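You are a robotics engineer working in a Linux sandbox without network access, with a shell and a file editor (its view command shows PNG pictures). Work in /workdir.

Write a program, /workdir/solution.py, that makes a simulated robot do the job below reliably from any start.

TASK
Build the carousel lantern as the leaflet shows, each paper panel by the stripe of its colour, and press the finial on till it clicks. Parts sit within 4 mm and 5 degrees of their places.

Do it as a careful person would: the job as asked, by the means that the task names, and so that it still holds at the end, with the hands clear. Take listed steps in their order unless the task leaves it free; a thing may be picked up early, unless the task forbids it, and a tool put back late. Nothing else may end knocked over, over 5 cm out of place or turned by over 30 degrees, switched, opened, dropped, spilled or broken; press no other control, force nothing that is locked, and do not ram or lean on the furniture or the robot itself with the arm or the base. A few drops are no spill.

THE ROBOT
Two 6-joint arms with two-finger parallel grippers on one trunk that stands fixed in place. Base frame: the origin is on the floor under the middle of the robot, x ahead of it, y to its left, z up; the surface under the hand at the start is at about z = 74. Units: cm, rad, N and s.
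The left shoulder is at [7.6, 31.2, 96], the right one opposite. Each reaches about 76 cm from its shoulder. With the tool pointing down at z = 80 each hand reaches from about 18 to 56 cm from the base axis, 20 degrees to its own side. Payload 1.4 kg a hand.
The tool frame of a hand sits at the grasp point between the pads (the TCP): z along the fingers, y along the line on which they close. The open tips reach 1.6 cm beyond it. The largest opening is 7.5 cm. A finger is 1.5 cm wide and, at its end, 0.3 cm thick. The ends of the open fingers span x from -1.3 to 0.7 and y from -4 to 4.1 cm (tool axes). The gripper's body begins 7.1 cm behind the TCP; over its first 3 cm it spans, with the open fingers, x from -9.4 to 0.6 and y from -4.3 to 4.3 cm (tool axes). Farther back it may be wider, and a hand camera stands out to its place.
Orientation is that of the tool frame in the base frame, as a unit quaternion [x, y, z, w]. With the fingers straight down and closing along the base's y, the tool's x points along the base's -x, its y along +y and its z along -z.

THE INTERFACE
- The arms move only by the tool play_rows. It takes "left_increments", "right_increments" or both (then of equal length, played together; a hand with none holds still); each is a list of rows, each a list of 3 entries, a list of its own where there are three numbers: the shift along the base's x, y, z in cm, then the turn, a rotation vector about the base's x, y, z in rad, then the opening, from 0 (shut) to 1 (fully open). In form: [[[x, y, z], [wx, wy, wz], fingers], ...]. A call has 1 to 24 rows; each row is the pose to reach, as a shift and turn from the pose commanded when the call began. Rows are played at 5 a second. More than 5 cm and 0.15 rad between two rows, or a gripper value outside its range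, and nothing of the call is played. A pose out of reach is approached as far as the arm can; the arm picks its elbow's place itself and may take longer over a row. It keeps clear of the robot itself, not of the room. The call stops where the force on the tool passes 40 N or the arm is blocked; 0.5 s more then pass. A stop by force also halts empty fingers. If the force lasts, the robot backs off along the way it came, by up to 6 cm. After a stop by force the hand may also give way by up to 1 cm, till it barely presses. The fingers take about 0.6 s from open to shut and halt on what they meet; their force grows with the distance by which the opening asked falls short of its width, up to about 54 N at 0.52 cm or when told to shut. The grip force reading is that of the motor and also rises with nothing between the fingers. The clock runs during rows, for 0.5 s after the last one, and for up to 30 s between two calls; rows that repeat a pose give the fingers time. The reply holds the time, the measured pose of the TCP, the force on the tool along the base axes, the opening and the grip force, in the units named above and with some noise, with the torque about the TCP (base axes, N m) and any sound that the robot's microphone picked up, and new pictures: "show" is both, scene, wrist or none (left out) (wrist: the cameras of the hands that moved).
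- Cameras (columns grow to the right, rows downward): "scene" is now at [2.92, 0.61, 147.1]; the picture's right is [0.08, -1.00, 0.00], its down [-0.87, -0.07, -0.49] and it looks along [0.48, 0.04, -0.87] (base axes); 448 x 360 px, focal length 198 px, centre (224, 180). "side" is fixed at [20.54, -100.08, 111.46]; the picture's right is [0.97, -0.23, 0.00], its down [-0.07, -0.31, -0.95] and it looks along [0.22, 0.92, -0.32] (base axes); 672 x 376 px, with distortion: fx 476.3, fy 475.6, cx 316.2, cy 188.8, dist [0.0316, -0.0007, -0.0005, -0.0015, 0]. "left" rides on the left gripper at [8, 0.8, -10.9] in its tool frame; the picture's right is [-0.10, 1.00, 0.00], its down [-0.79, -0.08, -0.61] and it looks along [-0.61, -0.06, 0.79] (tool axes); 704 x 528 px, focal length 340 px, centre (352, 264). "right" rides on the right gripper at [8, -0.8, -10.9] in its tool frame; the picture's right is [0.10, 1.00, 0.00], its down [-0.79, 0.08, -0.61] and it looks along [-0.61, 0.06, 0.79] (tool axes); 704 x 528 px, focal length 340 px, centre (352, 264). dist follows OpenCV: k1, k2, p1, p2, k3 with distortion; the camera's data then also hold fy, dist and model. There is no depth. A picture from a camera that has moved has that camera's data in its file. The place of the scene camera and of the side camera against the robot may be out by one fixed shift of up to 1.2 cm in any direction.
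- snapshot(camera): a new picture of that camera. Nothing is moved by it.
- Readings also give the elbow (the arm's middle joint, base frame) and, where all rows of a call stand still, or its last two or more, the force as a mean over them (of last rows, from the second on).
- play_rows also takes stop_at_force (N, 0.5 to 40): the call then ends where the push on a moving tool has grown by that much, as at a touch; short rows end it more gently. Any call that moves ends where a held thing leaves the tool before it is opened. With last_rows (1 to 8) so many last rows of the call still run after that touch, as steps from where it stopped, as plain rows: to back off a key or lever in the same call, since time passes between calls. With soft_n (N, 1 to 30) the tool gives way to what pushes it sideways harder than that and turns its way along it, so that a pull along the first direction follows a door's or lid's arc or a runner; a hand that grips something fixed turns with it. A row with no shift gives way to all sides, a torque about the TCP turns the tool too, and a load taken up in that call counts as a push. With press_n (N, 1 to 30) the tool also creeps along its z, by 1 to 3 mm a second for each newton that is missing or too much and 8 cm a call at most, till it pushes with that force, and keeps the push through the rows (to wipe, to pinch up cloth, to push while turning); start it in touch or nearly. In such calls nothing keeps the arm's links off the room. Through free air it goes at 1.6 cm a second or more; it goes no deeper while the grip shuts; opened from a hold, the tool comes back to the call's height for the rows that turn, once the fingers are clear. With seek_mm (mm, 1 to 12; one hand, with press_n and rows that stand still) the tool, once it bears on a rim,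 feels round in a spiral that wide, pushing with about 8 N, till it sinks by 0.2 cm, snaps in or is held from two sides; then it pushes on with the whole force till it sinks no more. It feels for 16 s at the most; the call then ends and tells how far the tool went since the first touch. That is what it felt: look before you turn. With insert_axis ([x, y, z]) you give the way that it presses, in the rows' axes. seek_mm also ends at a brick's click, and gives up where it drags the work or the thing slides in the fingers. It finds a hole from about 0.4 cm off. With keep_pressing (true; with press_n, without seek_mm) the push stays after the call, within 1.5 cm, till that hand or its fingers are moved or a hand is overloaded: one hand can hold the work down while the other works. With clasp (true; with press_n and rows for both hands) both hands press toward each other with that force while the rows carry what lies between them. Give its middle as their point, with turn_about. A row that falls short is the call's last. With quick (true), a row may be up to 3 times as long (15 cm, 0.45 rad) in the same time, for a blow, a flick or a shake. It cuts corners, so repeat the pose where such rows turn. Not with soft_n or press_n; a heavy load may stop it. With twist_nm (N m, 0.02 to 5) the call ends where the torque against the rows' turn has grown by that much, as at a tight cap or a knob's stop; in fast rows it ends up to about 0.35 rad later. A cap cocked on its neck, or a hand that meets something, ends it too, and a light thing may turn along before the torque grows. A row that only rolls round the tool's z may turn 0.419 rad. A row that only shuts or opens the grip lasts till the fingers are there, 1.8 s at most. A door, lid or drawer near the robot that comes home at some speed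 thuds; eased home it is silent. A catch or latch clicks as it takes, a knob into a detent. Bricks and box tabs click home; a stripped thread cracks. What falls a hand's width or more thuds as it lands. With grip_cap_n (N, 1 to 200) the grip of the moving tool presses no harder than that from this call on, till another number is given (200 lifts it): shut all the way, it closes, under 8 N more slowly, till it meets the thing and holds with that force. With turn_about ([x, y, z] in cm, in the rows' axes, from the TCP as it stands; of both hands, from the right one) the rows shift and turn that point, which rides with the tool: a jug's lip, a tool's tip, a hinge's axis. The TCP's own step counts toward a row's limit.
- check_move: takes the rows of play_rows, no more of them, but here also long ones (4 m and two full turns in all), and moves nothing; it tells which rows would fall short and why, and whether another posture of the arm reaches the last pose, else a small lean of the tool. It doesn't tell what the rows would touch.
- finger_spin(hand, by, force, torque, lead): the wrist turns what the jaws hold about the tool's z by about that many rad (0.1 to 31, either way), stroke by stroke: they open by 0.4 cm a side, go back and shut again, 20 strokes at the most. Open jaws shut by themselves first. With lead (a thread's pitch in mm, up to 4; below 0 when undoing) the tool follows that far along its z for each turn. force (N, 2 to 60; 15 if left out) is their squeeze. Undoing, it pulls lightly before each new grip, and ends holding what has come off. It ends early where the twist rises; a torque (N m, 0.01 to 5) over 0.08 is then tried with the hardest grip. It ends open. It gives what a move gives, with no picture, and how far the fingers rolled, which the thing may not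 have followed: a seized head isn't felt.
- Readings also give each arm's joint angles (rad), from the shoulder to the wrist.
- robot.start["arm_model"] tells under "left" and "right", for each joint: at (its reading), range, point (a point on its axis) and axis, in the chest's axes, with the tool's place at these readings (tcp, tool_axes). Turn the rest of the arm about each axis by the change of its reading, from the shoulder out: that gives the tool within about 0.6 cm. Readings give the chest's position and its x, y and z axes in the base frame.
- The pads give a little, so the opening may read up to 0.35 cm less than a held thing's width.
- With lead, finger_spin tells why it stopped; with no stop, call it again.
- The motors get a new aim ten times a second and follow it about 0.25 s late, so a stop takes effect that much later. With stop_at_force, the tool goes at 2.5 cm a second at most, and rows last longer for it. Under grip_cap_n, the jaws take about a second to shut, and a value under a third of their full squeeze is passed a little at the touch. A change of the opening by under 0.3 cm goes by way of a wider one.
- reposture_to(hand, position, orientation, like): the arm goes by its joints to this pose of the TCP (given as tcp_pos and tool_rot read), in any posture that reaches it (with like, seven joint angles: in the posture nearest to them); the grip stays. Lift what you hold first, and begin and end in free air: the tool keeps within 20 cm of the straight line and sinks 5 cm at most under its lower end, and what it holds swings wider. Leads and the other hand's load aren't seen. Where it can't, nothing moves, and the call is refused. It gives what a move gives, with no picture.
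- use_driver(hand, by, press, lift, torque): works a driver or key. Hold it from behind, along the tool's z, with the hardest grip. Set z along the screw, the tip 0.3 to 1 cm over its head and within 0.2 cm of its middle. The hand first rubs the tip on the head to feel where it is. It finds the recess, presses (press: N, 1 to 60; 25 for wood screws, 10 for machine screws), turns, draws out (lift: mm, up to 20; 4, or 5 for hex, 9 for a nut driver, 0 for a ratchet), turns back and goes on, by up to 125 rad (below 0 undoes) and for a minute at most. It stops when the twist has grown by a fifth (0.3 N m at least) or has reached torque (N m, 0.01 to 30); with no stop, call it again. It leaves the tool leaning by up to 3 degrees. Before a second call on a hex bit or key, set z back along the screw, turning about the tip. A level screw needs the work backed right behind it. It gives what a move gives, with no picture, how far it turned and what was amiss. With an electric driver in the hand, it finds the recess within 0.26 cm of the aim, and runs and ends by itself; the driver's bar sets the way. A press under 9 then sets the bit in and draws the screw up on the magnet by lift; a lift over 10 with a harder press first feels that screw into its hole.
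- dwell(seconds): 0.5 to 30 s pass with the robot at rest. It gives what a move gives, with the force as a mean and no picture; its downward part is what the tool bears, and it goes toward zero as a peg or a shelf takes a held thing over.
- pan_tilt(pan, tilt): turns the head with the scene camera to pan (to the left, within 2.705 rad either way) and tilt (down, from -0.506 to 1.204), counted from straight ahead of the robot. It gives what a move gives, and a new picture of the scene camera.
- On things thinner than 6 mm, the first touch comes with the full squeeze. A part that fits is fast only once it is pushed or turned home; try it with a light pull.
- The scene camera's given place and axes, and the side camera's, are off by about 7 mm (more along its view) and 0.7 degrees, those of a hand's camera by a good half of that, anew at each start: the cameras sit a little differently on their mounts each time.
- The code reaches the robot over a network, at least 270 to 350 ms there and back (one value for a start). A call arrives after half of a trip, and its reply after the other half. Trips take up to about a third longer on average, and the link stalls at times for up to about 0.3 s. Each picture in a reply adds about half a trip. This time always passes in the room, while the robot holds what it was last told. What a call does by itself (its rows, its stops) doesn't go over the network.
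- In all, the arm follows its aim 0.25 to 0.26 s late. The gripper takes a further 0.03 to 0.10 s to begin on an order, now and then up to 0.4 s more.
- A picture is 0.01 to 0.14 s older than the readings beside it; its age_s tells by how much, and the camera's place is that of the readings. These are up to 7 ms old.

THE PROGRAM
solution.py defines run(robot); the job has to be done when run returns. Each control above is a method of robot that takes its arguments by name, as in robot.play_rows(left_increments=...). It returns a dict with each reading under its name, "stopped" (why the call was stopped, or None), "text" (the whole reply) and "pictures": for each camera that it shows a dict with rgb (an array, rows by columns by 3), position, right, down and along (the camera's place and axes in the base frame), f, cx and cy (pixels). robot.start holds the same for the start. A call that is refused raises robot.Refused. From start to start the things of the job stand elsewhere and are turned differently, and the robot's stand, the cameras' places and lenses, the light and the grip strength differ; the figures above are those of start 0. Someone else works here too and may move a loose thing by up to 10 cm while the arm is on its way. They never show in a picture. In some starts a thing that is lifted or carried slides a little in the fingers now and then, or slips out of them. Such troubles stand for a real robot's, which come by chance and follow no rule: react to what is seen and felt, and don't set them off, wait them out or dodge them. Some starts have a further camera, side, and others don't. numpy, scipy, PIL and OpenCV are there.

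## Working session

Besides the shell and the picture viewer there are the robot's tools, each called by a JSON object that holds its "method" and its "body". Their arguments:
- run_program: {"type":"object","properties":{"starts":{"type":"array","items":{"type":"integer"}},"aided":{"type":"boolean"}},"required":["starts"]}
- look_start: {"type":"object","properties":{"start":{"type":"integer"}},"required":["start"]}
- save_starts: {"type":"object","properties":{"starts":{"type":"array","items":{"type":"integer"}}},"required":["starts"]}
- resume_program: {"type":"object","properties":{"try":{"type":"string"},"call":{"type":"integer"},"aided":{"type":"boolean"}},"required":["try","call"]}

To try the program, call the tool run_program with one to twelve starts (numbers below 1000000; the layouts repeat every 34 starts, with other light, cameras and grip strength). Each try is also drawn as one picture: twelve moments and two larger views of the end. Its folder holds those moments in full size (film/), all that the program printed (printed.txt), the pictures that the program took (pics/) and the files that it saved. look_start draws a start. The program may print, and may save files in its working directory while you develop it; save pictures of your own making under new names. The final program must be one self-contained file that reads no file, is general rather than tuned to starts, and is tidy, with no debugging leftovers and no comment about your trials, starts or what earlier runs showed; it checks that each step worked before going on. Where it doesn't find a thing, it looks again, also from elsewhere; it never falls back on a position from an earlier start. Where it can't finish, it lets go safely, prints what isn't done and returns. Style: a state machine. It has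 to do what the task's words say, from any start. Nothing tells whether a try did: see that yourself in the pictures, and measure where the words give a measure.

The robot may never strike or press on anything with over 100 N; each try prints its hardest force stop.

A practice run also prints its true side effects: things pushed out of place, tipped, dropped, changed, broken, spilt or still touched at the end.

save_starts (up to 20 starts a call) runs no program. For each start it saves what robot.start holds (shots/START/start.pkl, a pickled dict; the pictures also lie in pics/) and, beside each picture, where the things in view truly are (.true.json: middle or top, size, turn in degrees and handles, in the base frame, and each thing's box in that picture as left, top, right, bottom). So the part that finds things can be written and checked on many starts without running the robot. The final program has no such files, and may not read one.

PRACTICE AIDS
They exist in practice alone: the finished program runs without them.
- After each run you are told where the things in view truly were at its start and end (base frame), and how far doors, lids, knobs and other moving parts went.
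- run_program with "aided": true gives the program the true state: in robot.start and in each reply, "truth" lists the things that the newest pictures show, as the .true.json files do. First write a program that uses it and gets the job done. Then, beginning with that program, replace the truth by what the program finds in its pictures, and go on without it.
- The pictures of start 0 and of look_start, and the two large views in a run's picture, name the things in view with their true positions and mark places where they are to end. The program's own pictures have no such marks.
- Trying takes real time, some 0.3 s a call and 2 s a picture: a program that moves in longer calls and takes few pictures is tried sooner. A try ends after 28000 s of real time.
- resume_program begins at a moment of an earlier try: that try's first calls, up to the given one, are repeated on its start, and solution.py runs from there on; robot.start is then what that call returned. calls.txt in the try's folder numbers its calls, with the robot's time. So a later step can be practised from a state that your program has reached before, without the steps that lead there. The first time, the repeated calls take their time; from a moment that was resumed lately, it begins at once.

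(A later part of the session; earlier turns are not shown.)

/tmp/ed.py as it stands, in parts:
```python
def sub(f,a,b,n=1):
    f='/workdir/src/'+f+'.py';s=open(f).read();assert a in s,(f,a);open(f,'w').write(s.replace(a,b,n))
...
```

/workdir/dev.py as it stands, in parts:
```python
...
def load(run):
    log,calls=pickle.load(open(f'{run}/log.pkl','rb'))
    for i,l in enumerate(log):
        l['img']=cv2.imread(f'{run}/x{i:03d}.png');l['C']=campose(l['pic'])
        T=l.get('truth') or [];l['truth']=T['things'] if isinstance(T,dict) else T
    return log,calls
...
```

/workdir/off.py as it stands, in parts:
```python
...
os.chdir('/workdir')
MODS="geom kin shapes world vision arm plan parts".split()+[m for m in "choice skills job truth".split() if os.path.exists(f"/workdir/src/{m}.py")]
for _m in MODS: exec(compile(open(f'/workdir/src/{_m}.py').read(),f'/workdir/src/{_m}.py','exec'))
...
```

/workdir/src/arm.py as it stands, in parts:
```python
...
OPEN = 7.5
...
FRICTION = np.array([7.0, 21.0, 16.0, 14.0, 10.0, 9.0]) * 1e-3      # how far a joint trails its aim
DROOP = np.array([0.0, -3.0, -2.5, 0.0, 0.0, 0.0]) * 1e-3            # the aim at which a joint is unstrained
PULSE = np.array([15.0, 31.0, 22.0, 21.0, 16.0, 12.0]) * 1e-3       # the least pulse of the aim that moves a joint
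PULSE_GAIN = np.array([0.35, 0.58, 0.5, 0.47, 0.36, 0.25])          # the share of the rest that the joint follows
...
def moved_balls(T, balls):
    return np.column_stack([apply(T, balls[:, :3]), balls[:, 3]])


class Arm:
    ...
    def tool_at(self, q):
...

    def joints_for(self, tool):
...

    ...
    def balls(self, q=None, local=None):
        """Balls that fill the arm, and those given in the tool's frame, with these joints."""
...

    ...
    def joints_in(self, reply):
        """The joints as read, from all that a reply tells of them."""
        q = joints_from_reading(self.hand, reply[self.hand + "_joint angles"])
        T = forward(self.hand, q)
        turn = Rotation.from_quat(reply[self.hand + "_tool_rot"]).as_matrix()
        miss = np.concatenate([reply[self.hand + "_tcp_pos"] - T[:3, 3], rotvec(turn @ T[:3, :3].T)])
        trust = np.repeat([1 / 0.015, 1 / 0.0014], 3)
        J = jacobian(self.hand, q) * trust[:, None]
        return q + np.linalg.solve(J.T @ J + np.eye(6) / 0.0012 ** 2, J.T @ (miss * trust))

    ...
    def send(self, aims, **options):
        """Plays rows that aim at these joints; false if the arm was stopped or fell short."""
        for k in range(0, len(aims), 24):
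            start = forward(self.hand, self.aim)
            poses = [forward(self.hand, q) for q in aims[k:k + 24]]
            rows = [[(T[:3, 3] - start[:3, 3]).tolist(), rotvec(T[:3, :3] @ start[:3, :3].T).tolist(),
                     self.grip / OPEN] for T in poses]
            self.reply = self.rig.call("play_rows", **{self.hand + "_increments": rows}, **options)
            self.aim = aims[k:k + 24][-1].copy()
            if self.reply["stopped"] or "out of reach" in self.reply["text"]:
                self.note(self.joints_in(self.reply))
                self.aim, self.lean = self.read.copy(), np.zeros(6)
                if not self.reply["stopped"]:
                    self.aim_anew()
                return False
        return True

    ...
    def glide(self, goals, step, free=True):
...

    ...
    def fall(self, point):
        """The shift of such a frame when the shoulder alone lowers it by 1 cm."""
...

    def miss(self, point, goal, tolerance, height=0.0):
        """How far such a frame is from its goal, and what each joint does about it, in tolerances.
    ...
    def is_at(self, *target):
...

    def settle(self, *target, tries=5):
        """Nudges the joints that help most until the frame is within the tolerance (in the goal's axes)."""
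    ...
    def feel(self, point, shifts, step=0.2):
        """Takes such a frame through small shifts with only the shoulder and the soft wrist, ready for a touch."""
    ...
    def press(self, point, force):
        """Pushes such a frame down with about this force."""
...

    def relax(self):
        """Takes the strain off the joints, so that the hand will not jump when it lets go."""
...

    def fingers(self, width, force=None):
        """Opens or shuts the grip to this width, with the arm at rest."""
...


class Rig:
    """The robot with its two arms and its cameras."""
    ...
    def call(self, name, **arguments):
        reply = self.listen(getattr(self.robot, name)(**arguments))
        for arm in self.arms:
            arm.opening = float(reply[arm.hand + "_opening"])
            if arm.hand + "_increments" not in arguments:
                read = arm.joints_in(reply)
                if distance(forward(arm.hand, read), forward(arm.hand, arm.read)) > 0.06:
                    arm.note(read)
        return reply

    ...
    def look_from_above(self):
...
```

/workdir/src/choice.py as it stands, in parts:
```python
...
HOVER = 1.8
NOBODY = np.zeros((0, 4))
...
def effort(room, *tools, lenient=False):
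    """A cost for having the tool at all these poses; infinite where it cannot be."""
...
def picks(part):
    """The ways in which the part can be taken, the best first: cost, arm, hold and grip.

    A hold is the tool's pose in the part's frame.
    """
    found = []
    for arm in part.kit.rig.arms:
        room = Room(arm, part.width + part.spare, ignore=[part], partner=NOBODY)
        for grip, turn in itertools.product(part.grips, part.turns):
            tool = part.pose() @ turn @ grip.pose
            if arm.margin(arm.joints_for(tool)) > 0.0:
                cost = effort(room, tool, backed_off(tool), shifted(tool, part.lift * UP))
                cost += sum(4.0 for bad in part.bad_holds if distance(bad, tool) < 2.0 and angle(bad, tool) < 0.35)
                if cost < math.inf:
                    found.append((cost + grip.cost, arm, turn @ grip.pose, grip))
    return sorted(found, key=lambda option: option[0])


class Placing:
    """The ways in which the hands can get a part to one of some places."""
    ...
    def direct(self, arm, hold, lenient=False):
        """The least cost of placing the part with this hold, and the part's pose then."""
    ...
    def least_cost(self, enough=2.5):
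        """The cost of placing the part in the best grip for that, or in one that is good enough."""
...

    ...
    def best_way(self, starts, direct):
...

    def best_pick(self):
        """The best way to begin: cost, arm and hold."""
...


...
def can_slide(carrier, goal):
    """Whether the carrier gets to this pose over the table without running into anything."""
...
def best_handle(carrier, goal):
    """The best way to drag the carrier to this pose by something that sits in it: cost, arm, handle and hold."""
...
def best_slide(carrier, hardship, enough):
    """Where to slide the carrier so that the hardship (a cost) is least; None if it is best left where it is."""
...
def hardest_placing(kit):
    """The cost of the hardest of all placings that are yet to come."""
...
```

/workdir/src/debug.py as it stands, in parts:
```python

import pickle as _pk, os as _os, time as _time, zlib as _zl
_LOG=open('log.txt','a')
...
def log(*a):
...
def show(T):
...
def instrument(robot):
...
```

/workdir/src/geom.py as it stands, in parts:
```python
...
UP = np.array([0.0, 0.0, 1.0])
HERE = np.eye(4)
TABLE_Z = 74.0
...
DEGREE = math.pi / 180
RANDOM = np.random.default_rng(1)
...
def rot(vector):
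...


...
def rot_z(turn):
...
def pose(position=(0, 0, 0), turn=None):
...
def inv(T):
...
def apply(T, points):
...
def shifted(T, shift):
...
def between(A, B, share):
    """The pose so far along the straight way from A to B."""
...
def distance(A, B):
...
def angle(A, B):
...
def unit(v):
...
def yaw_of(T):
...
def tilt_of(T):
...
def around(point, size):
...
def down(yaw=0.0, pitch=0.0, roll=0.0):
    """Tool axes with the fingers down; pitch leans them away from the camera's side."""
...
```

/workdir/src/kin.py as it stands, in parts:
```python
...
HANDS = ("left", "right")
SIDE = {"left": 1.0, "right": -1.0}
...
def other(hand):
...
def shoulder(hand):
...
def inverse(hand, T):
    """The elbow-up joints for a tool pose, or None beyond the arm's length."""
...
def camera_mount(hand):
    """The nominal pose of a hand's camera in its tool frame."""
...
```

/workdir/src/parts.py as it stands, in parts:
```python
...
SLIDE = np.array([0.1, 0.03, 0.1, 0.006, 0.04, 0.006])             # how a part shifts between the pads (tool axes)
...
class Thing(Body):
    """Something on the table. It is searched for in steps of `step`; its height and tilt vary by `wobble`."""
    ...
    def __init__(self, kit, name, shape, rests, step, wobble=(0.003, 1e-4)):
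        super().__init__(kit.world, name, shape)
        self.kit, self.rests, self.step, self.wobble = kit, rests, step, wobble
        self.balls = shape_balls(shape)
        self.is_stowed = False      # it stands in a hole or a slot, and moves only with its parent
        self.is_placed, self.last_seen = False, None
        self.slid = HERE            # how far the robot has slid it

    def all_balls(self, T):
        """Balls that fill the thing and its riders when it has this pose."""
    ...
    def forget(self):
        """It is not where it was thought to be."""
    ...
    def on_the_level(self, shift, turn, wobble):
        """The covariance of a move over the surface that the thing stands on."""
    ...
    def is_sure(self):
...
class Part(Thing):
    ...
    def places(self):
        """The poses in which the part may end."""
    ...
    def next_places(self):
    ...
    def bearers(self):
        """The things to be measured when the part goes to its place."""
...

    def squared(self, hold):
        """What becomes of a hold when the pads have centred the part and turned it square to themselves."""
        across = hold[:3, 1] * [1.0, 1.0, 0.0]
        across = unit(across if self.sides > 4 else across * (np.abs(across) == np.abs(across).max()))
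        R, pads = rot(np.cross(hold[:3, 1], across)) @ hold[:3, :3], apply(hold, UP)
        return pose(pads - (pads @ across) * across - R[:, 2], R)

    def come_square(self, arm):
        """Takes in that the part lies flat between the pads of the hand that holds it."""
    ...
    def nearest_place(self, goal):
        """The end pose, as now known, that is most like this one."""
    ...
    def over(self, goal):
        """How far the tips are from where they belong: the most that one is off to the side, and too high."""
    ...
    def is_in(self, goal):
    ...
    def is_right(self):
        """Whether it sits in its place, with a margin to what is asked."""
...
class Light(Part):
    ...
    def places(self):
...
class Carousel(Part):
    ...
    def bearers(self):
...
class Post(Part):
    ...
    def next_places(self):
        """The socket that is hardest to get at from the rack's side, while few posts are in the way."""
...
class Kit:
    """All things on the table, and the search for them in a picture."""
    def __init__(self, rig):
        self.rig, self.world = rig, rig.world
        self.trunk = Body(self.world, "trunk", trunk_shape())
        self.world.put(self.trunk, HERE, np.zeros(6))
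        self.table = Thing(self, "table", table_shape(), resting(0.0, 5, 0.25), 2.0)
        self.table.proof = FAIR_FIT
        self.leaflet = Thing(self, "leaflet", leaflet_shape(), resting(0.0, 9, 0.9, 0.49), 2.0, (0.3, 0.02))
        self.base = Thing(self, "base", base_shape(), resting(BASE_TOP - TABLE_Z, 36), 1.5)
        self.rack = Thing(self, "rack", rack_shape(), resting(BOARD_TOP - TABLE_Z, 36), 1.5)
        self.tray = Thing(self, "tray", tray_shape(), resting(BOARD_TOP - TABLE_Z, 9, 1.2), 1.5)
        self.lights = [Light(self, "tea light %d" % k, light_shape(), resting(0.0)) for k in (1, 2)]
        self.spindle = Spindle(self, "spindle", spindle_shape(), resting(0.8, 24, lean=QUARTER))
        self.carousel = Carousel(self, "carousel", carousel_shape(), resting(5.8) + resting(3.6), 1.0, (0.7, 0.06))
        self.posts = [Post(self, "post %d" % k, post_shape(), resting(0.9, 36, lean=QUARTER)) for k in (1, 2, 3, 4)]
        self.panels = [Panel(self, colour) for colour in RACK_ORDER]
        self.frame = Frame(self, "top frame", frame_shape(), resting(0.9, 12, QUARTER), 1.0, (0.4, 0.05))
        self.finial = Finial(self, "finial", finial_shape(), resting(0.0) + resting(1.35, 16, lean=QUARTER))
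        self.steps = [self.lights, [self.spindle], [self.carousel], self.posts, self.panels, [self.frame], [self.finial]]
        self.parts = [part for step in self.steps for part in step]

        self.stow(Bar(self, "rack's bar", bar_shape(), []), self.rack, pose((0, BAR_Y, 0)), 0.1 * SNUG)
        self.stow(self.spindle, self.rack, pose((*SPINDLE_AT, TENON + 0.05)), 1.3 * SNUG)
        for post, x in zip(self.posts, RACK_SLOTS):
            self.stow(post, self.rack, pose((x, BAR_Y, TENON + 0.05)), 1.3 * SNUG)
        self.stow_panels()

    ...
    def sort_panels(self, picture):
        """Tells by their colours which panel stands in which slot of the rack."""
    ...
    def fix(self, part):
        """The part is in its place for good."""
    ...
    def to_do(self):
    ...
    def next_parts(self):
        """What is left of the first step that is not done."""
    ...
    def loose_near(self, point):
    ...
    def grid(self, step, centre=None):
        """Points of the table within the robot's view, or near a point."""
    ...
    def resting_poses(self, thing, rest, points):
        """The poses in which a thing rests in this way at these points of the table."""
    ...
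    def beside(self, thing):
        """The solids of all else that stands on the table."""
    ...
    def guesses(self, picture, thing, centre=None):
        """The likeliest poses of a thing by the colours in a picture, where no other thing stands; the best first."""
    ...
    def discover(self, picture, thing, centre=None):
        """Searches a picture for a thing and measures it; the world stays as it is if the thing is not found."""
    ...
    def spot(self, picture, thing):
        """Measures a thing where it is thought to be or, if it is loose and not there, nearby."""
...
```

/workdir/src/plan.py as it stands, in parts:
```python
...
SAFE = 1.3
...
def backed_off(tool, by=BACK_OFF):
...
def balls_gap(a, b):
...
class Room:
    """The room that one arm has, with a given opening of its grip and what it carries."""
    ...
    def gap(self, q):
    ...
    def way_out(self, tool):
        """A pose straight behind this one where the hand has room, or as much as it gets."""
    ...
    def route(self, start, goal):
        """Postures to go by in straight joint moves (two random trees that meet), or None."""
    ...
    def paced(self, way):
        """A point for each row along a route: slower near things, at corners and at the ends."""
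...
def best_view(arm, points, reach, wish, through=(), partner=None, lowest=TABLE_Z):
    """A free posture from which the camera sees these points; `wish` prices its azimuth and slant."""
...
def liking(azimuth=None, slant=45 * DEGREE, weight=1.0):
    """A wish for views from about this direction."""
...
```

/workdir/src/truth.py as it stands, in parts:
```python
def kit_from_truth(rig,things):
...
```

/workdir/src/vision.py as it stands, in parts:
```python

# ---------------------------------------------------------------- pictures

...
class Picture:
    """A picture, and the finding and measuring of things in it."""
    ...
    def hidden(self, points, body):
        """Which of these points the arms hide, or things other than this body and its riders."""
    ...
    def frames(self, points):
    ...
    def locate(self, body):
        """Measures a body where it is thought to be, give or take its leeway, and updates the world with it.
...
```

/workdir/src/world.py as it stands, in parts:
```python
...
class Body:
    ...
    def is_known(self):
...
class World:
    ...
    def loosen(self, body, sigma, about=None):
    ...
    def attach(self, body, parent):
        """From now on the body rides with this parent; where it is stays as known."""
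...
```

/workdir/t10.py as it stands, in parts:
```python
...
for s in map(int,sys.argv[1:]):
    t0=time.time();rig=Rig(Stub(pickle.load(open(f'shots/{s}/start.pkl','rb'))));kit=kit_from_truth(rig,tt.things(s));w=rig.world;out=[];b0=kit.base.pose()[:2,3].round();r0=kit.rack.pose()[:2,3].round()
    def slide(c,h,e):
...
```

```bash
cd /workdir; cat > src/skills.py <<'EOF'


# ---------------------------------------------------------------- what the hands can do

ON_PART = np.array([0.2, 0.1, 0.15, 0.03, 0.05, 0.04])      # how well the open fingers are set, in the tool's axes
SQUEEZE = (0.06, 0.12, 0.06, 0.02, 0.02, 0.02)              # how a part shifts when the fingers shut on it
SETTLING = (0.08, 0.08, 0.15, 0.015, 0.015, 0.015)          # how a part shifts when it is let go
CLEAR = 0.6             # the height over a rim at which a part is lined up
GLANCE = 9.0            # this far from its goal a hand looks whether all is still as it was
MOVED = 0.8             # a thing that is off by more has been moved
LEAN, LEAN_BACK = 0.1, 0.26


class Trouble(Exception):
    """A step did not work out."""


class Changed(Trouble):
    """Things are not as they were when the step was planned."""


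class Hands:
    """Moving, looking, taking and putting."""

    def __init__(self, kit):
        self.kit, self.rig, self.world = kit, kit.rig, kit.world

    # ---- moving

    @staticmethod
    def path(arm, q):
        room = Room.now(arm)
        way = room.route(arm.joints, q) if room.gap(q) > -0.1 else None
        log('  path', arm.hand, way and len(way), 'gap', room.gap(q), 'from', room.gap(arm.joints))  #D
        return way and room.paced(way)

    def follow(self, arm, path, rest=1):
        if not arm.follow(path, rest):
            raise Trouble("the %s arm was stopped on its way" % arm.hand)
        self.check_grip(arm)

    def go(self, arm, q, is_wary=False):
        """Takes the arm to a posture by a free way; the other arm makes room if it has to."""
        path = self.path(arm, q)
        if path is None and self.rig.other(arm).held is None:
            self.rest(self.rig.other(arm))
            path = self.path(arm, q)
        if path is None:
            raise Trouble("the %s arm finds no way" % arm.hand)
        goal = arm.tool_at(q)
        far = max([0] + [k + 1 for k, point in enumerate(path) if distance(arm.tool_at(point), goal) > GLANCE])
        if is_wary and far > 2:
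            self.follow(arm, path[:far])
            self.keep_watch(arm, *self.kit.loose_near(goal[:3, 3]))
            path = path[far:]
        self.follow(arm, path, 2)

    def rest(self, arm, aside=False):
        """Takes an arm up and out of the way: beside the trunk, or even out of the head's sight."""
        side = SIDE[arm.hand]
        tool = pose((13, 53 * side, 101), down(1.2 * side, 0.2)) if aside else pose((24, 38 * side, 108), down(0.0, 0.5))
        path = self.path(arm, arm.joints_for(tool)) if distance(tool, arm.tool) > 2.0 else None
        if path is not None:
            self.follow(arm, path)

    def make_room(self, arm, *tools):
        """Sends the other arm away if it is near any of these poses."""
        partner = self.rig.other(arm)
        joints = [q for q in map(arm.joints_for, tools) if q is not None]
        if partner.held is None and any(balls_gap(arm.balls(q), partner.balls()) < 3.0 for q in joints):
            self.rest(partner)

    @staticmethod
    def withdraw(arm, opening=None):
        arm.glide([Room(arm, opening).way_out(arm.tool)], 0.9)

    def spread(self, arm, width):
        """Sets the opening of an empty hand, where there is room for that."""
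        if abs(width - arm.grip) > 0.3:
            if width > arm.grip and Room(arm, width).gap(arm.joints) < 0.4:
                self.withdraw(arm, width)
            arm.fingers(width)

    def carry(self, arm, poses, step, free=False):
        """Takes the held part along straight lines through these poses."""
        if not arm.glide([T @ inv(arm.held.local) for T in poses], step, free):
            raise Trouble("the %s cannot be moved on" % arm.held.name)
        self.check_grip(arm)

    # ---- looking

    def look(self, arm, *things):
        """Measures things with the arm's camera; tells for each whether it is there, or None if it is out of sight."""
        picture = self.rig.look(arm)
        return {thing: self.kit.spot(picture, thing) for thing in things}

    def keep_watch(self, arm, *things):
        """The same, while a plan relies on the loose things staying where they are."""
        before = {thing: thing.pose() for thing in things if thing in self.kit.loose()}
        found = self.look(arm, *things)
        for thing, T in before.items():
            if np.abs(thing.all_balls(thing.pose()) - thing.all_balls(T)).max() > MOVED:
                raise Changed("the %s has moved" % thing.name)
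        return found

    def watch(self, arm, goal, variety):
        """Sets the free hand's camera to see, from the side, how the held part goes into its place."""
        part, watcher = arm.held, self.rig.other(arm)
        tools = [shifted(goal, height * UP) @ inv(part.local) for height in (0.0, part.entry + HOVER)]
        joints = [q for q in map(arm.joints_for, tools + [backed_off(tools[0], 7.0)]) if q is not None]
        busy = np.vstack([arm.balls(q) for q in joints + [arm.joints]]) + [0, 0, 0, 1.2]
        tips = apply(goal, part.tips) + part.entry * UP
        sight = tips.mean(0) - (tools[1] @ arm.camera.local)[:3, 3]
        bearing, whim = math.atan2(sight[1], sight[0]), RANDOM.uniform(0.0, 2 * math.pi)

        def wish(azimuth, slant):
            return (4 * math.cos(azimuth - bearing) ** 2 + ((slant - 60 * DEGREE) / 0.3) ** 2
                    + variety * (1 + math.cos(3 * azimuth + whim)))

        self.spread(watcher, OPEN)
        points = np.vstack([around(tip + height * UP, 0.8) for tip in tips for height in (0.2, 2.0)])
        q = best_view(watcher, points, 18.0 + np.linalg.norm(tips[0] - tips.mean(0)), wish, [part], busy)
        path = None if q is None else self.path(watcher, q)
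        if path is None:
            log('NO WATCH')  #D
            self.make_room(arm, *tools)
            return []
        self.follow(watcher, path, 2)
        return [watcher]

    # ---- taking

    def check_grip(self, arm):
        part = arm.held
        if part is not None and arm.opening < 0.5 * part.width:
            arm.held = None
            part.forget()
            raise Trouble("the %s has slipped out of the fingers" % part.name)

    def reach_round(self, arm, part, hold):
        """Sets the open fingers round a part that stands, lies or is held by the other hand."""
        opening, planned = part.width + part.spare, part.pose() @ hold
        things = [part.parent, part] if isinstance(part.parent, Body) else [part]
        is_passed = isinstance(part.parent, Arm)
        before = Room(arm, opening, partner=None if is_passed else NOBODY).way_out(planned)
        self.make_room(arm, planned, before)
        self.spread(arm, opening)
        self.go(arm, arm.joints_for(before), not is_passed)
        found = self.look(arm, *things)
        if not any(found.values()) or (found[part] is False and not part.is_stowed):
            things[-1 if not part.is_stowed else 0].is_missed = not is_passed
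            raise Trouble("the %s is not seen where it was" % part.name)
        tool = part.pose() @ hold
        if distance(tool, planned) > 1.5 or angle(tool, planned) > 0.15:
            raise Changed("the %s has moved" % part.name)
        if not arm.glide([backed_off(tool, distance(before, planned) - 1.0), tool], 0.8):
            raise Trouble("the hand does not get to the " + part.name)
        self.keep_watch(arm, *things)
        arm.settle(HERE, part.pose() @ hold, ON_PART, tries=4)
        log('set', show(inv(part.pose() @ hold) @ arm.tool))  #D
        if not arm.is_at(HERE, part.pose() @ hold, 3.2 * ON_PART):
            raise Trouble("the fingers do not get round the " + part.name)

    def grip(self, arm, part, hold):
        part.bad_holds.append(part.pose() @ hold)
        try:
            self.reach_round(arm, part, hold)
        except Changed:
            part.bad_holds.pop()
            raise
        arm.fingers(0.0, part.force)
        log('grip', part.name, arm.opening, arm.reply[arm.hand + '_grasp_force'])  #D
        if not max(0.5 * part.width, part.width - 0.45) < arm.opening < part.width + 0.3:
            raise Trouble("the fingers have missed the " + part.name)
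        part.bad_holds.pop()

    def take(self, arm, part, hold):
        """Grips a part and lifts it free, or takes it over from the other hand."""
        self.grip(arm, part, hold)
        giver, lift = self.rig.other(arm), part.rise()
        is_passed = giver.held is part
        if is_passed:
            giver.fingers(part.width + part.spare)
            giver.held = None
        else:
            part.home = part.pose()
        self.world.attach(part, arm)
        arm.held, part.is_stowed = part, False
        self.world.loosen(part, SQUEEZE, arm.tool)
        self.look(arm, part)
        if is_passed:
            self.withdraw(giver)
        else:
            self.carry(arm, [shifted(part.pose(), lift * UP)], 0.5)
        self.world.loosen(part, SLIDE, arm.tool)
        self.world.loosen(part, SQUEEZE, arm.tool)
        part.come_square(arm)
        self.look(arm, part)
        log('held', show(inv(hold) @ inv(part.local)))  #D

    def pass_on(self, giver, new_hold, meeting):
        part = giver.held
        self.make_room(giver, meeting @ inv(part.local))
        self.go(giver, giver.joints_for(meeting @ inv(part.local)))
        self.look(giver, part)
        self.take(self.rig.other(giver), part, new_hold)

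    def drag(self, carrier, goal):
        """Slides the rack or the base over the table, by something that sits in it."""
        cost, *way = best_handle(carrier, goal)
        if cost == math.inf:
            raise Trouble("there is nothing to slide the %s by" % carrier.name)
        arm, handle, hold = way
        self.make_room(arm, goal @ handle.local @ hold)
        self.grip(arm, handle, hold)
        hold, lead = inv(carrier.pose()) @ arm.tool, np.zeros(3)
        for _ in range(3):
            start = carrier.pose()
            has_gone = arm.glide([shifted(goal @ hold, lead)], 0.4, free=False)
            turn = rot_z(yaw_of(arm.tool @ inv(hold)))
            carrier.local = pose([*(arm.tool[:3, 3] - turn @ hold[:3, 3])[:2], start[2, 3]], turn)
            self.world.covariance[carrier.slots, carrier.slots] += carrier.on_the_level(0.4, 0.04, carrier.wobble)
            self.look(arm, carrier)
            carrier.slid = carrier.pose() @ inv(start) @ carrier.slid
            lead += goal[:3, 3] - carrier.pose()[:3, 3]
            log('dragged', carrier.name, show(inv(goal) @ carrier.pose()), np.array(arm.reply[arm.hand + '_contact_force']))  #D
            if not has_gone or distance(carrier.pose(), goal) < 0.6 or np.linalg.norm(lead) > 3.0:
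                break
        arm.relax()
        arm.fingers(handle.width + handle.spare)
        self.withdraw(arm)
        self.world.covariance[carrier.slots, carrier.slots] += carrier.on_the_level(0.2, 0.02, carrier.wobble)
        if not self.look(arm, carrier)[carrier]:
            carrier.is_missed = True

    # ---- putting

    def measure(self, arms, goal):
        """Looks at the held part and its place; gives the place as it is now known."""
        part = arms[0].held
        for arm in arms:
            self.keep_watch(arm, *part.bearers(), part)
        self.check_grip(arms[0])
        return part.nearest_place(goal)

    def bring(self, arm, goal, variety):
        """Brings the held part over its place; gives the arms that see it, and the place."""
        part, hold = arm.held, inv(arm.held.local)
        tools = [shifted(goal, height * UP) @ hold for height in (part.entry + HOVER, 0.0)]
        self.make_room(arm, *tools)
        self.go(arm, arm.joints_for(tools[0]), True)
        self.world.loosen(part, SLIDE, arm.tool)
        goal = self.measure([arm], goal)
        if distance(hold, inv(part.local)) > 0.6 or angle(hold, inv(part.local)) > 0.08:
            raise Changed("the %s has slid in the fingers" % part.name)
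        arms = [arm] + self.watch(arm, goal, variety)
        return arms, self.measure(arms, goal)

    def line_up(self, arms, goal, lead):
        """Sets the part's mouth on the arc that leads down to the rim of its place."""
        arm, part = arms[0], arms[0].held
        above = pose(part.entry * UP) @ lead
        self.carry(arm, [shifted(goal @ above, -CLEAR * arm.fall(part.local @ part.mouth))], 0.5, True)
        for _ in range(3):
            goal = self.measure(arms, goal)
            target = part.local @ part.mouth, goal @ above @ part.mouth, part.aim, CLEAR
            log('  lined', 10 * (arm.miss(*target)[0] * part.aim)[:3], np.degrees((arm.miss(*target)[0] * part.aim)[3:]))  #D
            if arm.is_at(*target):
                break
            arm.settle(*target)
        return goal

    def lower_in(self, arms, goal, way, offset):
        """Lowers the part on to its place's rim, straight or with a small search."""
        arm, part = arms[0], arms[0].held
        goal = self.line_up(arms, goal, pose(offset))
        point, across = part.local @ part.mouth, goal[:3, 0]
        touch = arm.fall(point) * ((part.pose() @ part.mouth)[2, 3] - (goal @ part.mouth)[2, 3] - part.entry + 0.3)
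        if way == "stir":
            spiral = [(0.1 + 0.02 * k) * rot_z(2.4 * k) @ across - 0.03 * k * UP for k in range(10)]
            arm.feel(point, [touch, touch, *(touch + spiral), touch - 0.3 * UP], 0.6)
        elif way == "rock":
            swings = [0.25 * (-1) ** k * across - 0.1 * (k + 1) * UP for k in range(3)]
            arm.feel(point, [touch, touch, *(touch + swings), touch - 0.3 * UP], 0.25)
        else:
            arm.feel(point, [touch + 0.2 * arm.fall(point)])
        return self.measure(arms, goal)

    def lean_in(self, arms, goal):
        """Dips one corner of a square tenon into its hole, then draws it into the hole's corner."""
        arm, part = arms[0], arms[0].held
        toward = unit(np.sign(goal[:3, :3].T @ (shoulder(arm.hand) - goal[:3, 3])) * [1.0, 1.0, 0.0])
        corner = part.mouth @ pose(0.85 * toward)

        def leaning(lean, back):
            return pose(-back * toward) @ corner @ pose(turn=rot(lean * np.cross(UP, toward))) @ inv(corner)

        goal = self.line_up(arms, goal, leaning(LEAN, LEAN_BACK))
        steps = ((0.4, LEAN, LEAN_BACK), (0.45, LEAN, -0.2), (0.7, 0.6 * LEAN, -0.1))
        self.carry(arm, [goal @ pose((part.entry - depth) * UP) @ leaning(*how) for depth, *how in steps], 0.15)
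        return self.measure(arms, goal)

    def can_lean(self, arm, goal):
        """Whether the arm has room to lean the held part a little toward itself."""
        part = arm.held
        axis = np.cross(UP, unit((shoulder(arm.hand) - goal[:3, 3]) * [1.0, 1.0, 0.0]))
        tool = pose(goal[:3, 3] + part.entry * UP, rot(LEAN * axis) @ goal[:3, :3]) @ inv(part.local)
        return effort(Room(arm), tool, shifted(tool, -UP), shifted(tool, UP)) < math.inf

    def lift_out(self, arm, goal, clearance):
        """Lifts the held part straight up until its tips are this far over the rim."""
        part = arm.held
        lowest = (apply(part.pose(), part.tips) - apply(goal, part.tips))[:, 2].min()
        if lowest < part.entry + clearance - 0.3:
            self.carry(arm, [shifted(part.pose(), (part.entry + clearance - lowest) * UP)], 0.4)

    def let_go(self, arm, parent):
        part = arm.held
        arm.relax()
        arm.fingers(part.width + part.spare / 2)
        self.world.attach(part, parent)
        arm.held = None
        self.world.loosen(part, SETTLING)
        self.withdraw(arm)

    def set_down(self, arm):
        """Lays the held part on a free spot of the table or, failing that, back where it was taken."""
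        part, hold = arm.held, inv(arm.held.local)
        others, points = self.kit.beside(part), self.kit.grid(6.0)
        points = points[np.argsort(np.linalg.norm(points - arm.tool[:3, 3], axis=1))[:40]]
        spots = [T for T in self.kit.resting_poses(part, part.rests[-1][::4], points)
                 if others.gap(moved_balls(shifted(T, UP), part.balls)) > 0.7]
        cost, *goal = Placing(part, spots).direct(arm, hold)
        goal = goal[0] if cost < math.inf else part.home
        above = shifted(goal, (part.lift + 1.0) * UP)
        self.make_room(arm, goal @ hold, above @ hold)
        self.go(arm, arm.joints_for(above @ hold), True)
        arm.settle(part.local, above, ON_PART)
        arm.glide([goal @ hold], 0.4, free=False)
        self.let_go(arm, None)
        part.is_missed = True

    def come_clear(self, arm):
        """Gets a hand out of whatever it was doing."""
        part = arm.held
        if part is not None:
            self.check_grip(arm)
            for goal in part.places():
                if np.hypot(*(part.pose() - goal)[:2, 3]) < 3.0 and tilt_of(part.pose()) < 0.4:
                    self.lift_out(arm, goal, HOVER)
        elif arm.grip == 0.0:
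            arm.relax()
            arm.fingers(arm.opening + 2.0)
            self.withdraw(arm)
        elif Room(arm).gap(arm.joints) < SAFE - 0.3:
            self.withdraw(arm)


# ---------------------------------------------------------------- looking for things

HEAD_POSES = ((0.0, 1.05), (0.4, 0.95), (-0.4, 0.95))
BASE_VIEWS = ((34, -45, 40), (27, -85, 45), (27, -10, 35))      # distance, azimuth of the left camera, slant


class Search:
    """The looking round with the head and with the hands' cameras."""

    def __init__(self, hands):
        self.hands, self.kit, self.rig = hands, hands.kit, hands.rig

    def from_above(self, pan, tilt):
        for arm in self.rig.arms:
            self.hands.rest(arm, aside=True)
        self.rig.call("pan_tilt", pan=pan, tilt=tilt)
        return self.rig.look_from_above()

    def view(self, arm, points, reach, wish, thing):
        """Takes a picture of some points from well above the table, and measures the thing and all that is loose."""
        self.hands.spread(arm, OPEN)
        q = best_view(arm, points, reach, wish, [thing], lowest=TABLE_Z + 10)
        path = None if q is None else self.hands.path(arm, q)
        if path is None:
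            return None, None
        self.hands.follow(arm, path, 2)
        picture = self.rig.look(arm)
        loose = self.kit.loose()
        found = {other: self.kit.spot(picture, other) for other in loose + [thing] * (thing not in loose)}
        return picture, found[thing]

    def close_look(self, thing, point, azimuth=None):
        """The same, by whichever hand is nearer."""
        size = min(9.0, max(3.0, float(np.abs(thing.balls[:, :2]).max())))
        for arm in sorted(self.rig.arms, key=lambda arm: -SIDE[arm.hand] * point[1]):
            if arm.held is None:
                self.hands.make_room(arm, pose(point + 12 * UP, down(0.0, 0.5)))
                picture, found = self.view(arm, around(point, size), 19.0 + 1.4 * size, liking(azimuth), thing)
                if picture is not None:
                    return picture, found
        return None, None

    def overview(self):
        """Finds the big things with the head; true once the base and the rack are known."""
        kit = self.kit
        for pan, tilt in HEAD_POSES:
            picture = self.from_above(pan, tilt)
            for thing in (kit.base, kit.rack, kit.leaflet, kit.table, kit.tray, kit.frame):
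                if not thing.is_known():
                    kit.discover(picture, thing)
            if all(thing.is_known() for thing in (kit.base, kit.rack, kit.table)):
                break
        return all(thing.is_known() or self.find(thing) for thing in (kit.base, kit.rack))

    def calibrate(self):
        """Each hand sees the base from three sides, which tells how far off its arm and its camera are."""
        base = self.kit.base
        for arm in self.rig.arms:
            for reach, azimuth, slant in BASE_VIEWS:
                wish = liking(azimuth * SIDE[arm.hand] * DEGREE, slant * DEGREE)
                self.view(arm, around(base.pose()[:3, 3], 8.0), reach, wish, base)
            self.hands.rest(arm)

    def read_rack(self):
        """Measures the rack and tells the panels in it apart."""
        rack = self.kit.rack
        for azimuth in (-0.3, 0.4, -0.9):
            picture, found = self.close_look(rack, rack.pose()[:3, 3] + 3 * UP, azimuth)
            if found:
                self.kit.sort_panels(picture)
                return True
        return False

    def leads(self, thing):
        """Where to look for a thing: where it was, then where the head sees it or colours like its own."""
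        if thing.is_known() or thing.last_seen is not None:
            yield thing.pose()[:3, 3] if thing.is_known() else thing.last_seen
        picture = self.from_above(*HEAD_POSES[0])
        if self.kit.discover(picture, thing):
            yield thing.pose()[:3, 3]
        yield from (T[:3, 3] for T in self.kit.guesses(picture, thing)[:2])

    def find(self, thing):
        """Follows the leads, then goes over the parts of the table that no picture has shown; true if it is found."""
        unseen, leads = self.kit.grid(4.0) + 1.5 * UP, self.leads(thing)
        for _ in range(16):
            point = next(leads, None)
            if point is None and len(unseen):
                middle = (42.0, 0.0, TABLE_Z) if thing.last_seen is None else thing.last_seen
                point = unseen[np.linalg.norm(unseen - middle, axis=1).argmin()]
            if point is None:
                break
            log('find', thing.name, np.array(point))  #D
            picture, found = self.close_look(thing, point)
            if found and not thing.is_sure():
                picture, found = self.close_look(thing, thing.pose()[:3, 3], RANDOM.uniform(-1.0, 1.0))
            if found:
                thing.is_missed = False
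                return True
            if found is False and thing.is_known() and isinstance(thing, Part):
                thing.forget()
            unseen = unseen[np.linalg.norm(unseen - point, axis=1) > 4.5]
            if picture is not None and len(unseen):
                near = np.linalg.norm(unseen - picture.camera.pose()[:3, 3], axis=1) < 42.0
                unseen = unseen[~(near & picture.frames(unseen) & ~picture.hidden(unseen, thing))]
        return False
EOF
cat > src/job.py <<'EOF'


# ---------------------------------------------------------------- the job, as a state machine

State = enum.Enum("State", "SURVEY CHOOSE FIND MAKE_WAY TAKE PASS BRING FIT SEAT CLICK RELEASE CHECK "
                           "DRAW_NEAR TIDY INSPECT RECOVER SET_DOWN GIVE_UP PARK DONE")
PATIENCE = 7.0      # the setbacks allowed for one part
TRIES = 6           # the tries at a hole before the part is lifted and viewed anew


class Job:
    """Each state is a method that does one step, checks it, and gives the next state."""

    def __init__(self, robot):
        self.rig = Rig(robot)
        self.kit = Kit(self.rig)
        self.hands = Hands(self.kit)
        self.search = Search(self.hands)
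        self.part, self.sought, self.plan = None, None, None
        self.arms, self.goal, self.tries = [], None, 0
        self.is_surveyed, self.searched = False, set()
        self.setbacks = collections.Counter()
        self.trouble = None

    def run(self):
        state = State.SURVEY
        while state is not State.DONE:
            log('==', state.name, self.part and self.part.name, 'cpu', _time.process_time())  #D
            try:
                state = getattr(self, state.name.lower())()
            except Exception as trouble:
                log('TROUBLE', repr(trouble) if isinstance(trouble, Trouble) else _tb.format_exc())  #D
                state = self.after_trouble(state, trouble)
        self.report()

    def after_trouble(self, state, trouble):
        if state in (State.GIVE_UP, State.PARK):
            return State.PARK if state is State.GIVE_UP else State.DONE
        self.trouble = trouble
        self.setbacks[self.part] += 0.4 if isinstance(trouble, Changed) else 1.0
        return State.RECOVER if self.setbacks[self.part] < PATIENCE else State.GIVE_UP

    def holder(self):
        return next((arm for arm in self.rig.arms if arm.held is not None), None)

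    def report(self):
        left = [part.name for part in self.kit.to_do()]
        if left:
            print("Not done: %s (%s)." % (", ".join(left), self.trouble))
        else:
            print("The lantern is built and the finial has clicked.")
        if self.rack_is_off():
            print("Not done: the rack is not back in its place.")

    def rack_is_off(self):
        rack = self.kit.rack
        return rack.is_known() and distance(rack.slid @ rack.pose(), rack.pose()) > 2.5

    # ---- getting ready

    def survey(self):
        if not self.search.overview():
            raise Trouble("the base or the rack is not found")
        self.search.calibrate()
        if not self.search.read_rack():
            self.search.find(self.kit.rack)
            raise Trouble("the rack is not seen clearly")
        self.is_surveyed = True
        return State.CHOOSE

    def choose(self):
        """Picks the next part, the hand for it and the grip."""
        kit = self.kit
        parts = kit.next_parts()
        if not parts:
            return State.TIDY
        if self.part not in parts:
            self.part = parts[0]
        missing = [thing for thing in kit.loose() if isinstance(thing, Part) and not thing.is_known()
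                   and thing not in self.searched]
        missing += [thing for thing in (kit.base, kit.rack) if thing.is_missed]
        missing += [part for part in parts if part in kit.loose() and (part.is_missed or not part.is_sure())]
        if missing:
            self.sought = missing[0]
            return State.FIND
        parts = sorted(parts, key=lambda part: (part is not self.part or not self.setbacks[part], part.pose()[0, 3]))
        for part in parts:
            cost, *plan = Placing(part, part.next_places()).best_pick()
            log('pick', part.name, cost, plan and plan[0].hand)  #D
            if cost < math.inf:
                self.part, self.plan = part, plan
                return State.TAKE
        self.part = parts[0]
        return State.MAKE_WAY

    def find(self):
        self.searched.add(self.sought)
        if not self.search.find(self.sought) and (self.sought in self.kit.next_parts() or self.sought.is_missed):
            self.setbacks[self.part] += 2.0
            raise Trouble("the %s is not found" % self.sought.name)
        return State.CHOOSE

    def make_way(self):
        """No hand can do the part as things stand: the rack or the base is slid a little."""
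        kit, part = self.kit, self.part
        if Placing(part, part.next_places()).least_cost() == math.inf:
            carrier, goal = kit.base, best_slide(kit.base, lambda: hardest_placing(kit), 5.0)
        else:
            carrier, goal = kit.rack, best_slide(kit.rack, lambda: Placing(part, part.next_places()).best_pick()[0], 8.0)
        if goal is None:
            part.is_missed = True
            raise Trouble("no hand can bring the %s to its place" % part.name)
        self.setbacks[part] += 0.4
        self.hands.drag(carrier, goal)
        return State.CHOOSE if self.setbacks[part] < PATIENCE else State.GIVE_UP

    def draw_near(self):
        """With the spindle as a handle, draws the base to where all the rest can be placed."""
        goal = best_slide(self.kit.base, lambda: hardest_placing(self.kit), 5.0)
        if goal is not None:
            self.hands.drag(self.kit.base, goal)
        return State.CHOOSE

    # ---- one part

    def take(self):
        arm, hold = self.plan
        self.hands.take(arm, self.part, hold)
        return State.BRING

    def bring(self):
        arm, part = self.holder(), self.part
        placing, hold = Placing(part, part.next_places()), inv(part.local)
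        cost, goal = placing.direct(arm, hold)
        if cost == math.inf:
            cost, goal = placing.direct(arm, hold, lenient=True)
        way = placing.best_way([(0.0, arm, hold)], (cost,))
        log('way', cost, way[0], len(way))  #D
        if len(way) > 1:
            self.plan = way[3:]
            return State.PASS
        if cost == math.inf:
            return State.SET_DOWN
        self.arms, self.goal = self.hands.bring(arm, goal, min(self.setbacks[part], 2.0))
        self.tries, self.rig.has_clicked = 0, False
        return State.FIT

    def pass_(self):
        self.setbacks[self.part] += 0.3
        self.hands.pass_on(self.holder(), *self.plan)
        return State.BRING if self.setbacks[self.part] < PATIENCE else State.GIVE_UP

    def fit(self):
        """One try at getting the part's tips into their place."""
        arm, part = self.arms[0], self.part
        way = part.ways_in[self.tries % len(part.ways_in)]
        if way == "lean" and self.hands.can_lean(arm, self.goal):
            self.goal = self.hands.lean_in(self.arms, self.goal)
        else:
            offset = 0.1 * (self.tries > 1) * rot_z(RANDOM.uniform(0.0, 2 * math.pi))[0]
            self.goal = self.hands.lower_in(self.arms, self.goal, "stir" if way == "lean" else way, offset)
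        log('>> FIT', way, part.name, show(inv(self.goal @ pose(part.entry * UP) @ part.mouth) @ part.pose() @ part.mouth), np.array(part.over(self.goal)))  #D
        if part.is_in(self.goal) or self.rig.has_clicked:
            return State.SEAT
        self.tries += 1
        if self.tries == TRIES:
            raise Trouble("the %s does not go into its place" % part.name)
        self.hands.lift_out(arm, self.goal, 1.2)
        return State.FIT

    def seat(self):
        """Lowers the part to the bottom of its place, a few centimetres at a time."""
        arm, part = self.arms[0], self.part
        height = part.over(self.goal)[1]
        aim = height - 3.2 if height > 4.0 else -0.2
        self.hands.carry(arm, [shifted(self.goal, aim * UP)], 0.5 if height > 4.0 else 0.3)
        self.goal = self.hands.measure(self.arms, self.goal)
        if aim < 0.0 and part.over(self.goal)[1] > 0.25 and part is not self.kit.finial:
            arm.press(part.local, 3.0)
            self.goal = self.hands.measure(self.arms, self.goal)
        aside, now = part.over(self.goal)
        log('>> SEAT', part.name, show(inv(self.goal) @ part.pose()), aside, now, np.array(arm.reply[arm.hand + '_contact_force']))  #D
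        if part is self.kit.finial:
            return State.CLICK
        if aside > 0.6 or now > (height - 1.0 if aim > 0.0 else 0.45):
            raise Trouble("the %s sticks on its way down" % part.name)
        return State.SEAT if aim > 0.0 else State.RELEASE

    def click(self):
        for force in (4.0, 8.0, 12.0, 17.0):
            if not self.rig.has_clicked:
                self.arms[0].press(self.part.local, force)
        if not self.rig.has_clicked:
            raise Trouble("the finial does not click")
        return State.RELEASE

    def release(self):
        self.hands.let_go(self.arms[0], self.kit.base)
        return State.CHECK

    def check(self):
        """Sees whether the part stays in its place with the hand away."""
        part = self.part
        found = [self.hands.look(arm, *part.bearers(), part)[part] for arm in self.arms]
        for azimuth in (-0.7, 0.7):
            if not (any(found) and part.is_right()):
                found.append(self.search.close_look(part, apply(part.pose(), part.balls[:, :3].mean(0)), azimuth)[1])
        log('>> CHECK', part.name, found, show(inv(part.nearest_place(part.pose())) @ part.pose()))  #D
        if not self.rig.has_clicked and not (any(found) and part.is_right()):
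            part.is_missed = not any(found)
            raise Trouble("the %s does not sit right" % part.name)
        self.kit.fix(part)
        return State.DRAW_NEAR if part is self.kit.spindle else State.CHOOSE

    # ---- the end

    def tidy(self):
        """Slides the rack back, if it was drawn far."""
        rack, self.part = self.kit.rack, None
        if not self.rack_is_off():
            return State.INSPECT
        if not self.search.find(rack):
            raise Trouble("the rack is not found")
        goals = [between(rack.pose(), inv(rack.slid) @ rack.pose(), share) for share in (1.0, 0.85, 0.7, 0.55)]
        goal = next((T for T in goals if can_slide(rack, T) and best_handle(rack, T)[0] < math.inf), None)
        if goal is None:
            return State.INSPECT
        self.setbacks[None] += 1.0
        self.hands.drag(rack, goal)
        return State.TIDY if self.setbacks[None] < PATIENCE else State.INSPECT

    def inspect(self):
        """A last look at the whole lantern, from both sides."""
        kit = self.kit
        for arm in self.rig.arms:
            wish = liking(-0.8 * SIDE[arm.hand], 60 * DEGREE)
            picture, _ = self.search.view(arm, around(kit.base.pose()[:3, 3] + 10 * UP, 8.0), 34.0, wish, kit.base)
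            for part in kit.panels + [kit.frame, kit.finial] if picture is not None else ():
                picture.locate(part)
            self.hands.rest(arm)
        for part in kit.panels + [kit.frame, kit.finial]:
            log('>> END', part.name, show(inv(part.nearest_place(part.pose())) @ part.pose()))  #D
            if not part.is_right():
                part.is_placed, self.trouble = False, "it has shifted since it was placed"
        return State.PARK

    def recover(self):
        for arm in self.rig.arms:
            self.hands.come_clear(arm)
        if not self.is_surveyed:
            return State.SURVEY
        return State.CHOOSE if self.holder() is None else State.BRING

    def set_down(self):
        """The part is of no use in this grip: it is laid down, to be taken anew."""
        self.setbacks[self.part] += 1.0
        self.hands.set_down(self.holder())
        return State.CHOOSE if self.setbacks[self.part] < PATIENCE else State.GIVE_UP

    def give_up(self):
        for arm in self.rig.arms:
            with contextlib.suppress(Trouble):
                self.hands.come_clear(arm)
            if arm.held is not None:
                self.hands.set_down(arm)
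        if self.is_surveyed and self.part is not None and self.part not in (self.kit.spindle, self.kit.frame): log('SKIP', self.part.name); [s.remove(self.part) for s in self.kit.steps if self.part in s and s.__class__ is list]; self.part = None; return State.CHOOSE  #D
        return State.PARK

    def park(self):
        for arm in self.rig.arms:
            self.hands.rest(arm)
        return State.DONE


def run(robot):
    robot = instrument(robot)  #D
    Job(robot).run()
EOF
sed -i 's/getattr(self, state.name.lower())()/getattr(self, state.name.lower())()/; s/TAKE PASS BRING/TAKE PASS_ON BRING/; s/State.PASS$/State.PASS_ON/; s/def pass_(self)/def pass_on(self)/' src/job.py
python - <<'EOF'
from ed import *
sub('parts','''        self.is_placed, self.last_seen = False, None
''','''        self.is_missed = False      # it has to be looked for before it is used
        self.is_placed, self.last_seen = False, None
''')
sub('parts','''    def squared(self, hold):''','''    def rise(self):
        """How far it has to be lifted to come free."""
        return max(self.lift, self.entry + 1.0) if self.parent is self.kit.base else self.lift

    def squared(self, hold):''')
sub('parts','''        self.steps = [self.lights, [self.spindle], [self.carousel], self.posts, self.panels, [self.frame], [self.finial]]
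''','''        self.steps = [self.lights, [self.spindle], [self.carousel], self.posts, self.panels, [self.frame], [self.finial]]
        self.steps = [list(s) for s in self.steps]  #D
''')
sub('choice','shifted(tool, part.lift * UP))','shifted(tool, part.rise() * UP))')
sub('debug','import pickle as _pk,','import traceback as _tb, pickle as _pk,')
EOF
cat > mk.sh <<'EOF'
#!/bin/sh
# ./mk.sh d  -> debug build;  ./mk.sh -> final build
cd /workdir; F="src/geom.py src/kin.py src/shapes.py src/world.py src/vision.py src/arm.py src/plan.py src/parts.py src/choice.py src/skills.py src/job.py"
if [ "$1" = d ]; then shift; cat $F src/debug.py $(for m in "$@"; do echo src/$m.py; done) > solution.py; else cat src/head.py $F | grep -v '#D$' > solution.py; fi
python -m py_compile solution.py; wc -l solution.py
EOF
./mk.sh d; python -m pyflakes solution.py 2>&1 | head
```

```text
2971 solution.py
python3.13: No module named pyflakes
```

```bash
cd /workdir; wc -l src/skills.py src/job.py solution.py; tail -5 src/job.py; grep -n "is_missed\|def rise" src/parts.py; grep -n "PASS" src/job.py; cat mk.sh
```

```text
   464 src/skills.py
   277 src/job.py
  2971 solution.py
  3712 total


def run(robot):
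    robot = instrument(robot)  #D
    Job(robot).run()
38:        self.is_missed = False      # it has to be looked for before it is used
104:    def rise(self):
5:State = enum.Enum("State", "SURVEY CHOOSE FIND MAKE_WAY TAKE PASS_ON BRING FIT SEAT CLICK RELEASE CHECK "
141:            return State.PASS_ON
#!/bin/sh
# ./mk.sh d  -> debug build;  ./mk.sh -> final build
cd /workdir; F="src/geom.py src/kin.py src/shapes.py src/world.py src/vision.py src/arm.py src/plan.py src/parts.py src/choice.py src/skills.py src/job.py"
if [ "$1" = d ]; then shift; cat $F src/debug.py $(for m in "$@"; do echo src/$m.py; done) > solution.py; else cat src/head.py $F | grep -v '#D$' > solution.py; fi
python -m py_compile solution.py; wc -l solution.py
```

```bash
cd /workdir; cat > dry.py <<'EOF'
# dry run of the whole job with an ideal fake robot (no pictures: all is where the truth says)
import pickle,sys,os,json,time,numpy as np
sys.path.insert(0,'/workdir');os.chdir('/workdir');import tt
s=int(sys.argv[1]);st=pickle.load(open(f'shots/{s}/start.pkl','rb'));TH=tt.things(s)
os.makedirs('/tmp/dry',exist_ok=True);os.chdir('/tmp/dry')
for m in "geom kin shapes world vision arm plan parts choice skills job debug truth".split(): exec(compile(open(f'/workdir/src/{m}.py').read(),f'/workdir/src/{m}.py','exec'))
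_LOG=open(f'log{s}.txt','w');FRICTION*=0;DROOP*=0;PULSE*=0;PULSE_GAIN[:]=1
W=[1];J=[None]
class R:
    start=st;Refused=ValueError
    def __init__(r): r.T={h:pose(st[h+'_tcp_pos'],Rotation.from_quat(st[h+'_tool_rot']).as_matrix()) for h in HANDS};r.o=dict(left=7.5,right=7.5);r.t=0;r.n=0;r.pics=0
    def rep(r):
        job=J[0];_T[0]=r.t
        d=dict(st,text='heard: snap' if job.part is job.kit.finial and job.holder() and job.kit.finial.over(job.kit.finial.places()[0])[1]<.2 and job.kit.finial.over(job.kit.finial.places()[0])[0]<1 else '',stopped=None,t=r.t)
        for h,T in r.T.items():
            q=inverse(h,T);S=SIDE[h]
            d.update({h+'_contact_force':[0,0,0],h+'_tcp_pos':T[:3,3],h+'_tool_rot':Rotation.from_matrix(T[:3,:3]).as_quat(),h+'_joint angles':[-S*q[0],q[1],0,q[2],q[3],S*q[4]+np.pi/2,S*q[5]],h+'_opening':r.o[h]})
        return d
    def play_rows(r,**k):
        for h in r.T:
            rows=k.get(h+'_increments')
            if rows:
                C=r.T[h];P=C;assert len(rows)<=24
                for a,b,c in rows:
                    T=pose(C[:3,3]+a,rot(b)@C[:3,:3]);assert distance(P,T)<=5 and angle(P,T)<=.15,(distance(P,T),angle(P,T));P=T
                r.T[h]=T;r.o[h]=c*7.5 if c>0 else (r.o[h] if getattr(r,h,1)==0 else W[0]-.05);setattr(r,h,c);r.t+=.2*len(rows)+.85;r.n+=1
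        return r.rep()
    def pan_tilt(r,**k): return r.rep()
    def reposture_to(r,**k): return r.rep()
    def snapshot(r,camera):
        p=dict(st['pictures'][camera])
        if camera!='scene':
            C=r.T[camera]@camera_mount(camera);p.update(position=C[:3,3],right=C[:3,0],down=C[:3,1],along=C[:3,2])
        r.t+=.5;r.pics+=1;return dict(pictures={camera:p},text='')
_g=Hands.grip
def grip(s,arm,part,hold): W[0]=part.width;return _g(s,arm,part,hold)
Hands.grip=grip
Picture.locate=lambda *a,**k:True
Kit.spot=lambda s,p,t:t.is_known()
Kit.discover=lambda *a:False
Kit.sort_panels=lambda *a:None
Thing.is_sure=lambda s:s.is_known()
_K=Kit;rob=R();job=Job.__new__(Job);J[0]=job
def mk(rig):
    global Kit;Kit=_K;return kit_from_truth(rig,TH)
Kit=mk;job.__init__(rob);t0=time.time();job.run()
L=open(f'log{s}.txt').read()
print(s,'sim %.0f calls %d pics %d cpu %.0f'%(rob.t,rob.n,rob.pics,time.time()-t0),'passes',L.count('== PASS'),'drags',L.count('dragged'),'nowatch',L.count('NO WATCH'),[l[13:110] for l in L.split('\n') if 'TROUBLE' in l][:8],flush=True)
EOF
export OMP_NUM_THREADS=1 OPENBLAS_NUM_THREADS=1; (timeout 500 python dry.py 0 & timeout 500 python dry.py 12; wait); grep -A12 Traceback /tmp/dry/log0.txt | head -60
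```

```text
Not done: finial (it has shifted since it was placed).
12 sim 814 calls 269 pics 283 cpu 58 passes 1 drags 0 nowatch 0 []
Not done: finial (it has shifted since it was placed).
0 sim 854 calls 280 pics 288 cpu 65 passes 2 drags 0 nowatch 0 []
```

```bash
cd /workdir; export OMP_NUM_THREADS=1 OPENBLAS_NUM_THREADS=1; (for s in 2 14; do timeout 280 python dry.py $s; done & for s in 10 18; do timeout 280 python dry.py $s; done; wait); grep -h -A12 Traceback /tmp/dry/log*.txt | head -60
```

```text
Not done: finial (it has shifted since it was placed).
2 sim 831 calls 270 pics 283 cpu 64 passes 1 drags 0 nowatch 0 []
Not done: finial (it has shifted since it was placed).
10 sim 912 calls 306 pics 299 cpu 89 passes 1 drags 3 nowatch 0 []
Not done: finial (it has shifted since it was placed).
14 sim 875 calls 295 pics 294 cpu 59 passes 2 drags 2 nowatch 0 []
Not done: finial (it has shifted since it was placed).
18 sim 893 calls 293 pics 287 cpu 66 passes 1 drags 2 nowatch 1 []
```

```bash
cd /workdir; ./mk.sh d; mkdir -p old/src3; cp src/*.py old/src3/
```

```text
2971 solution.py
```

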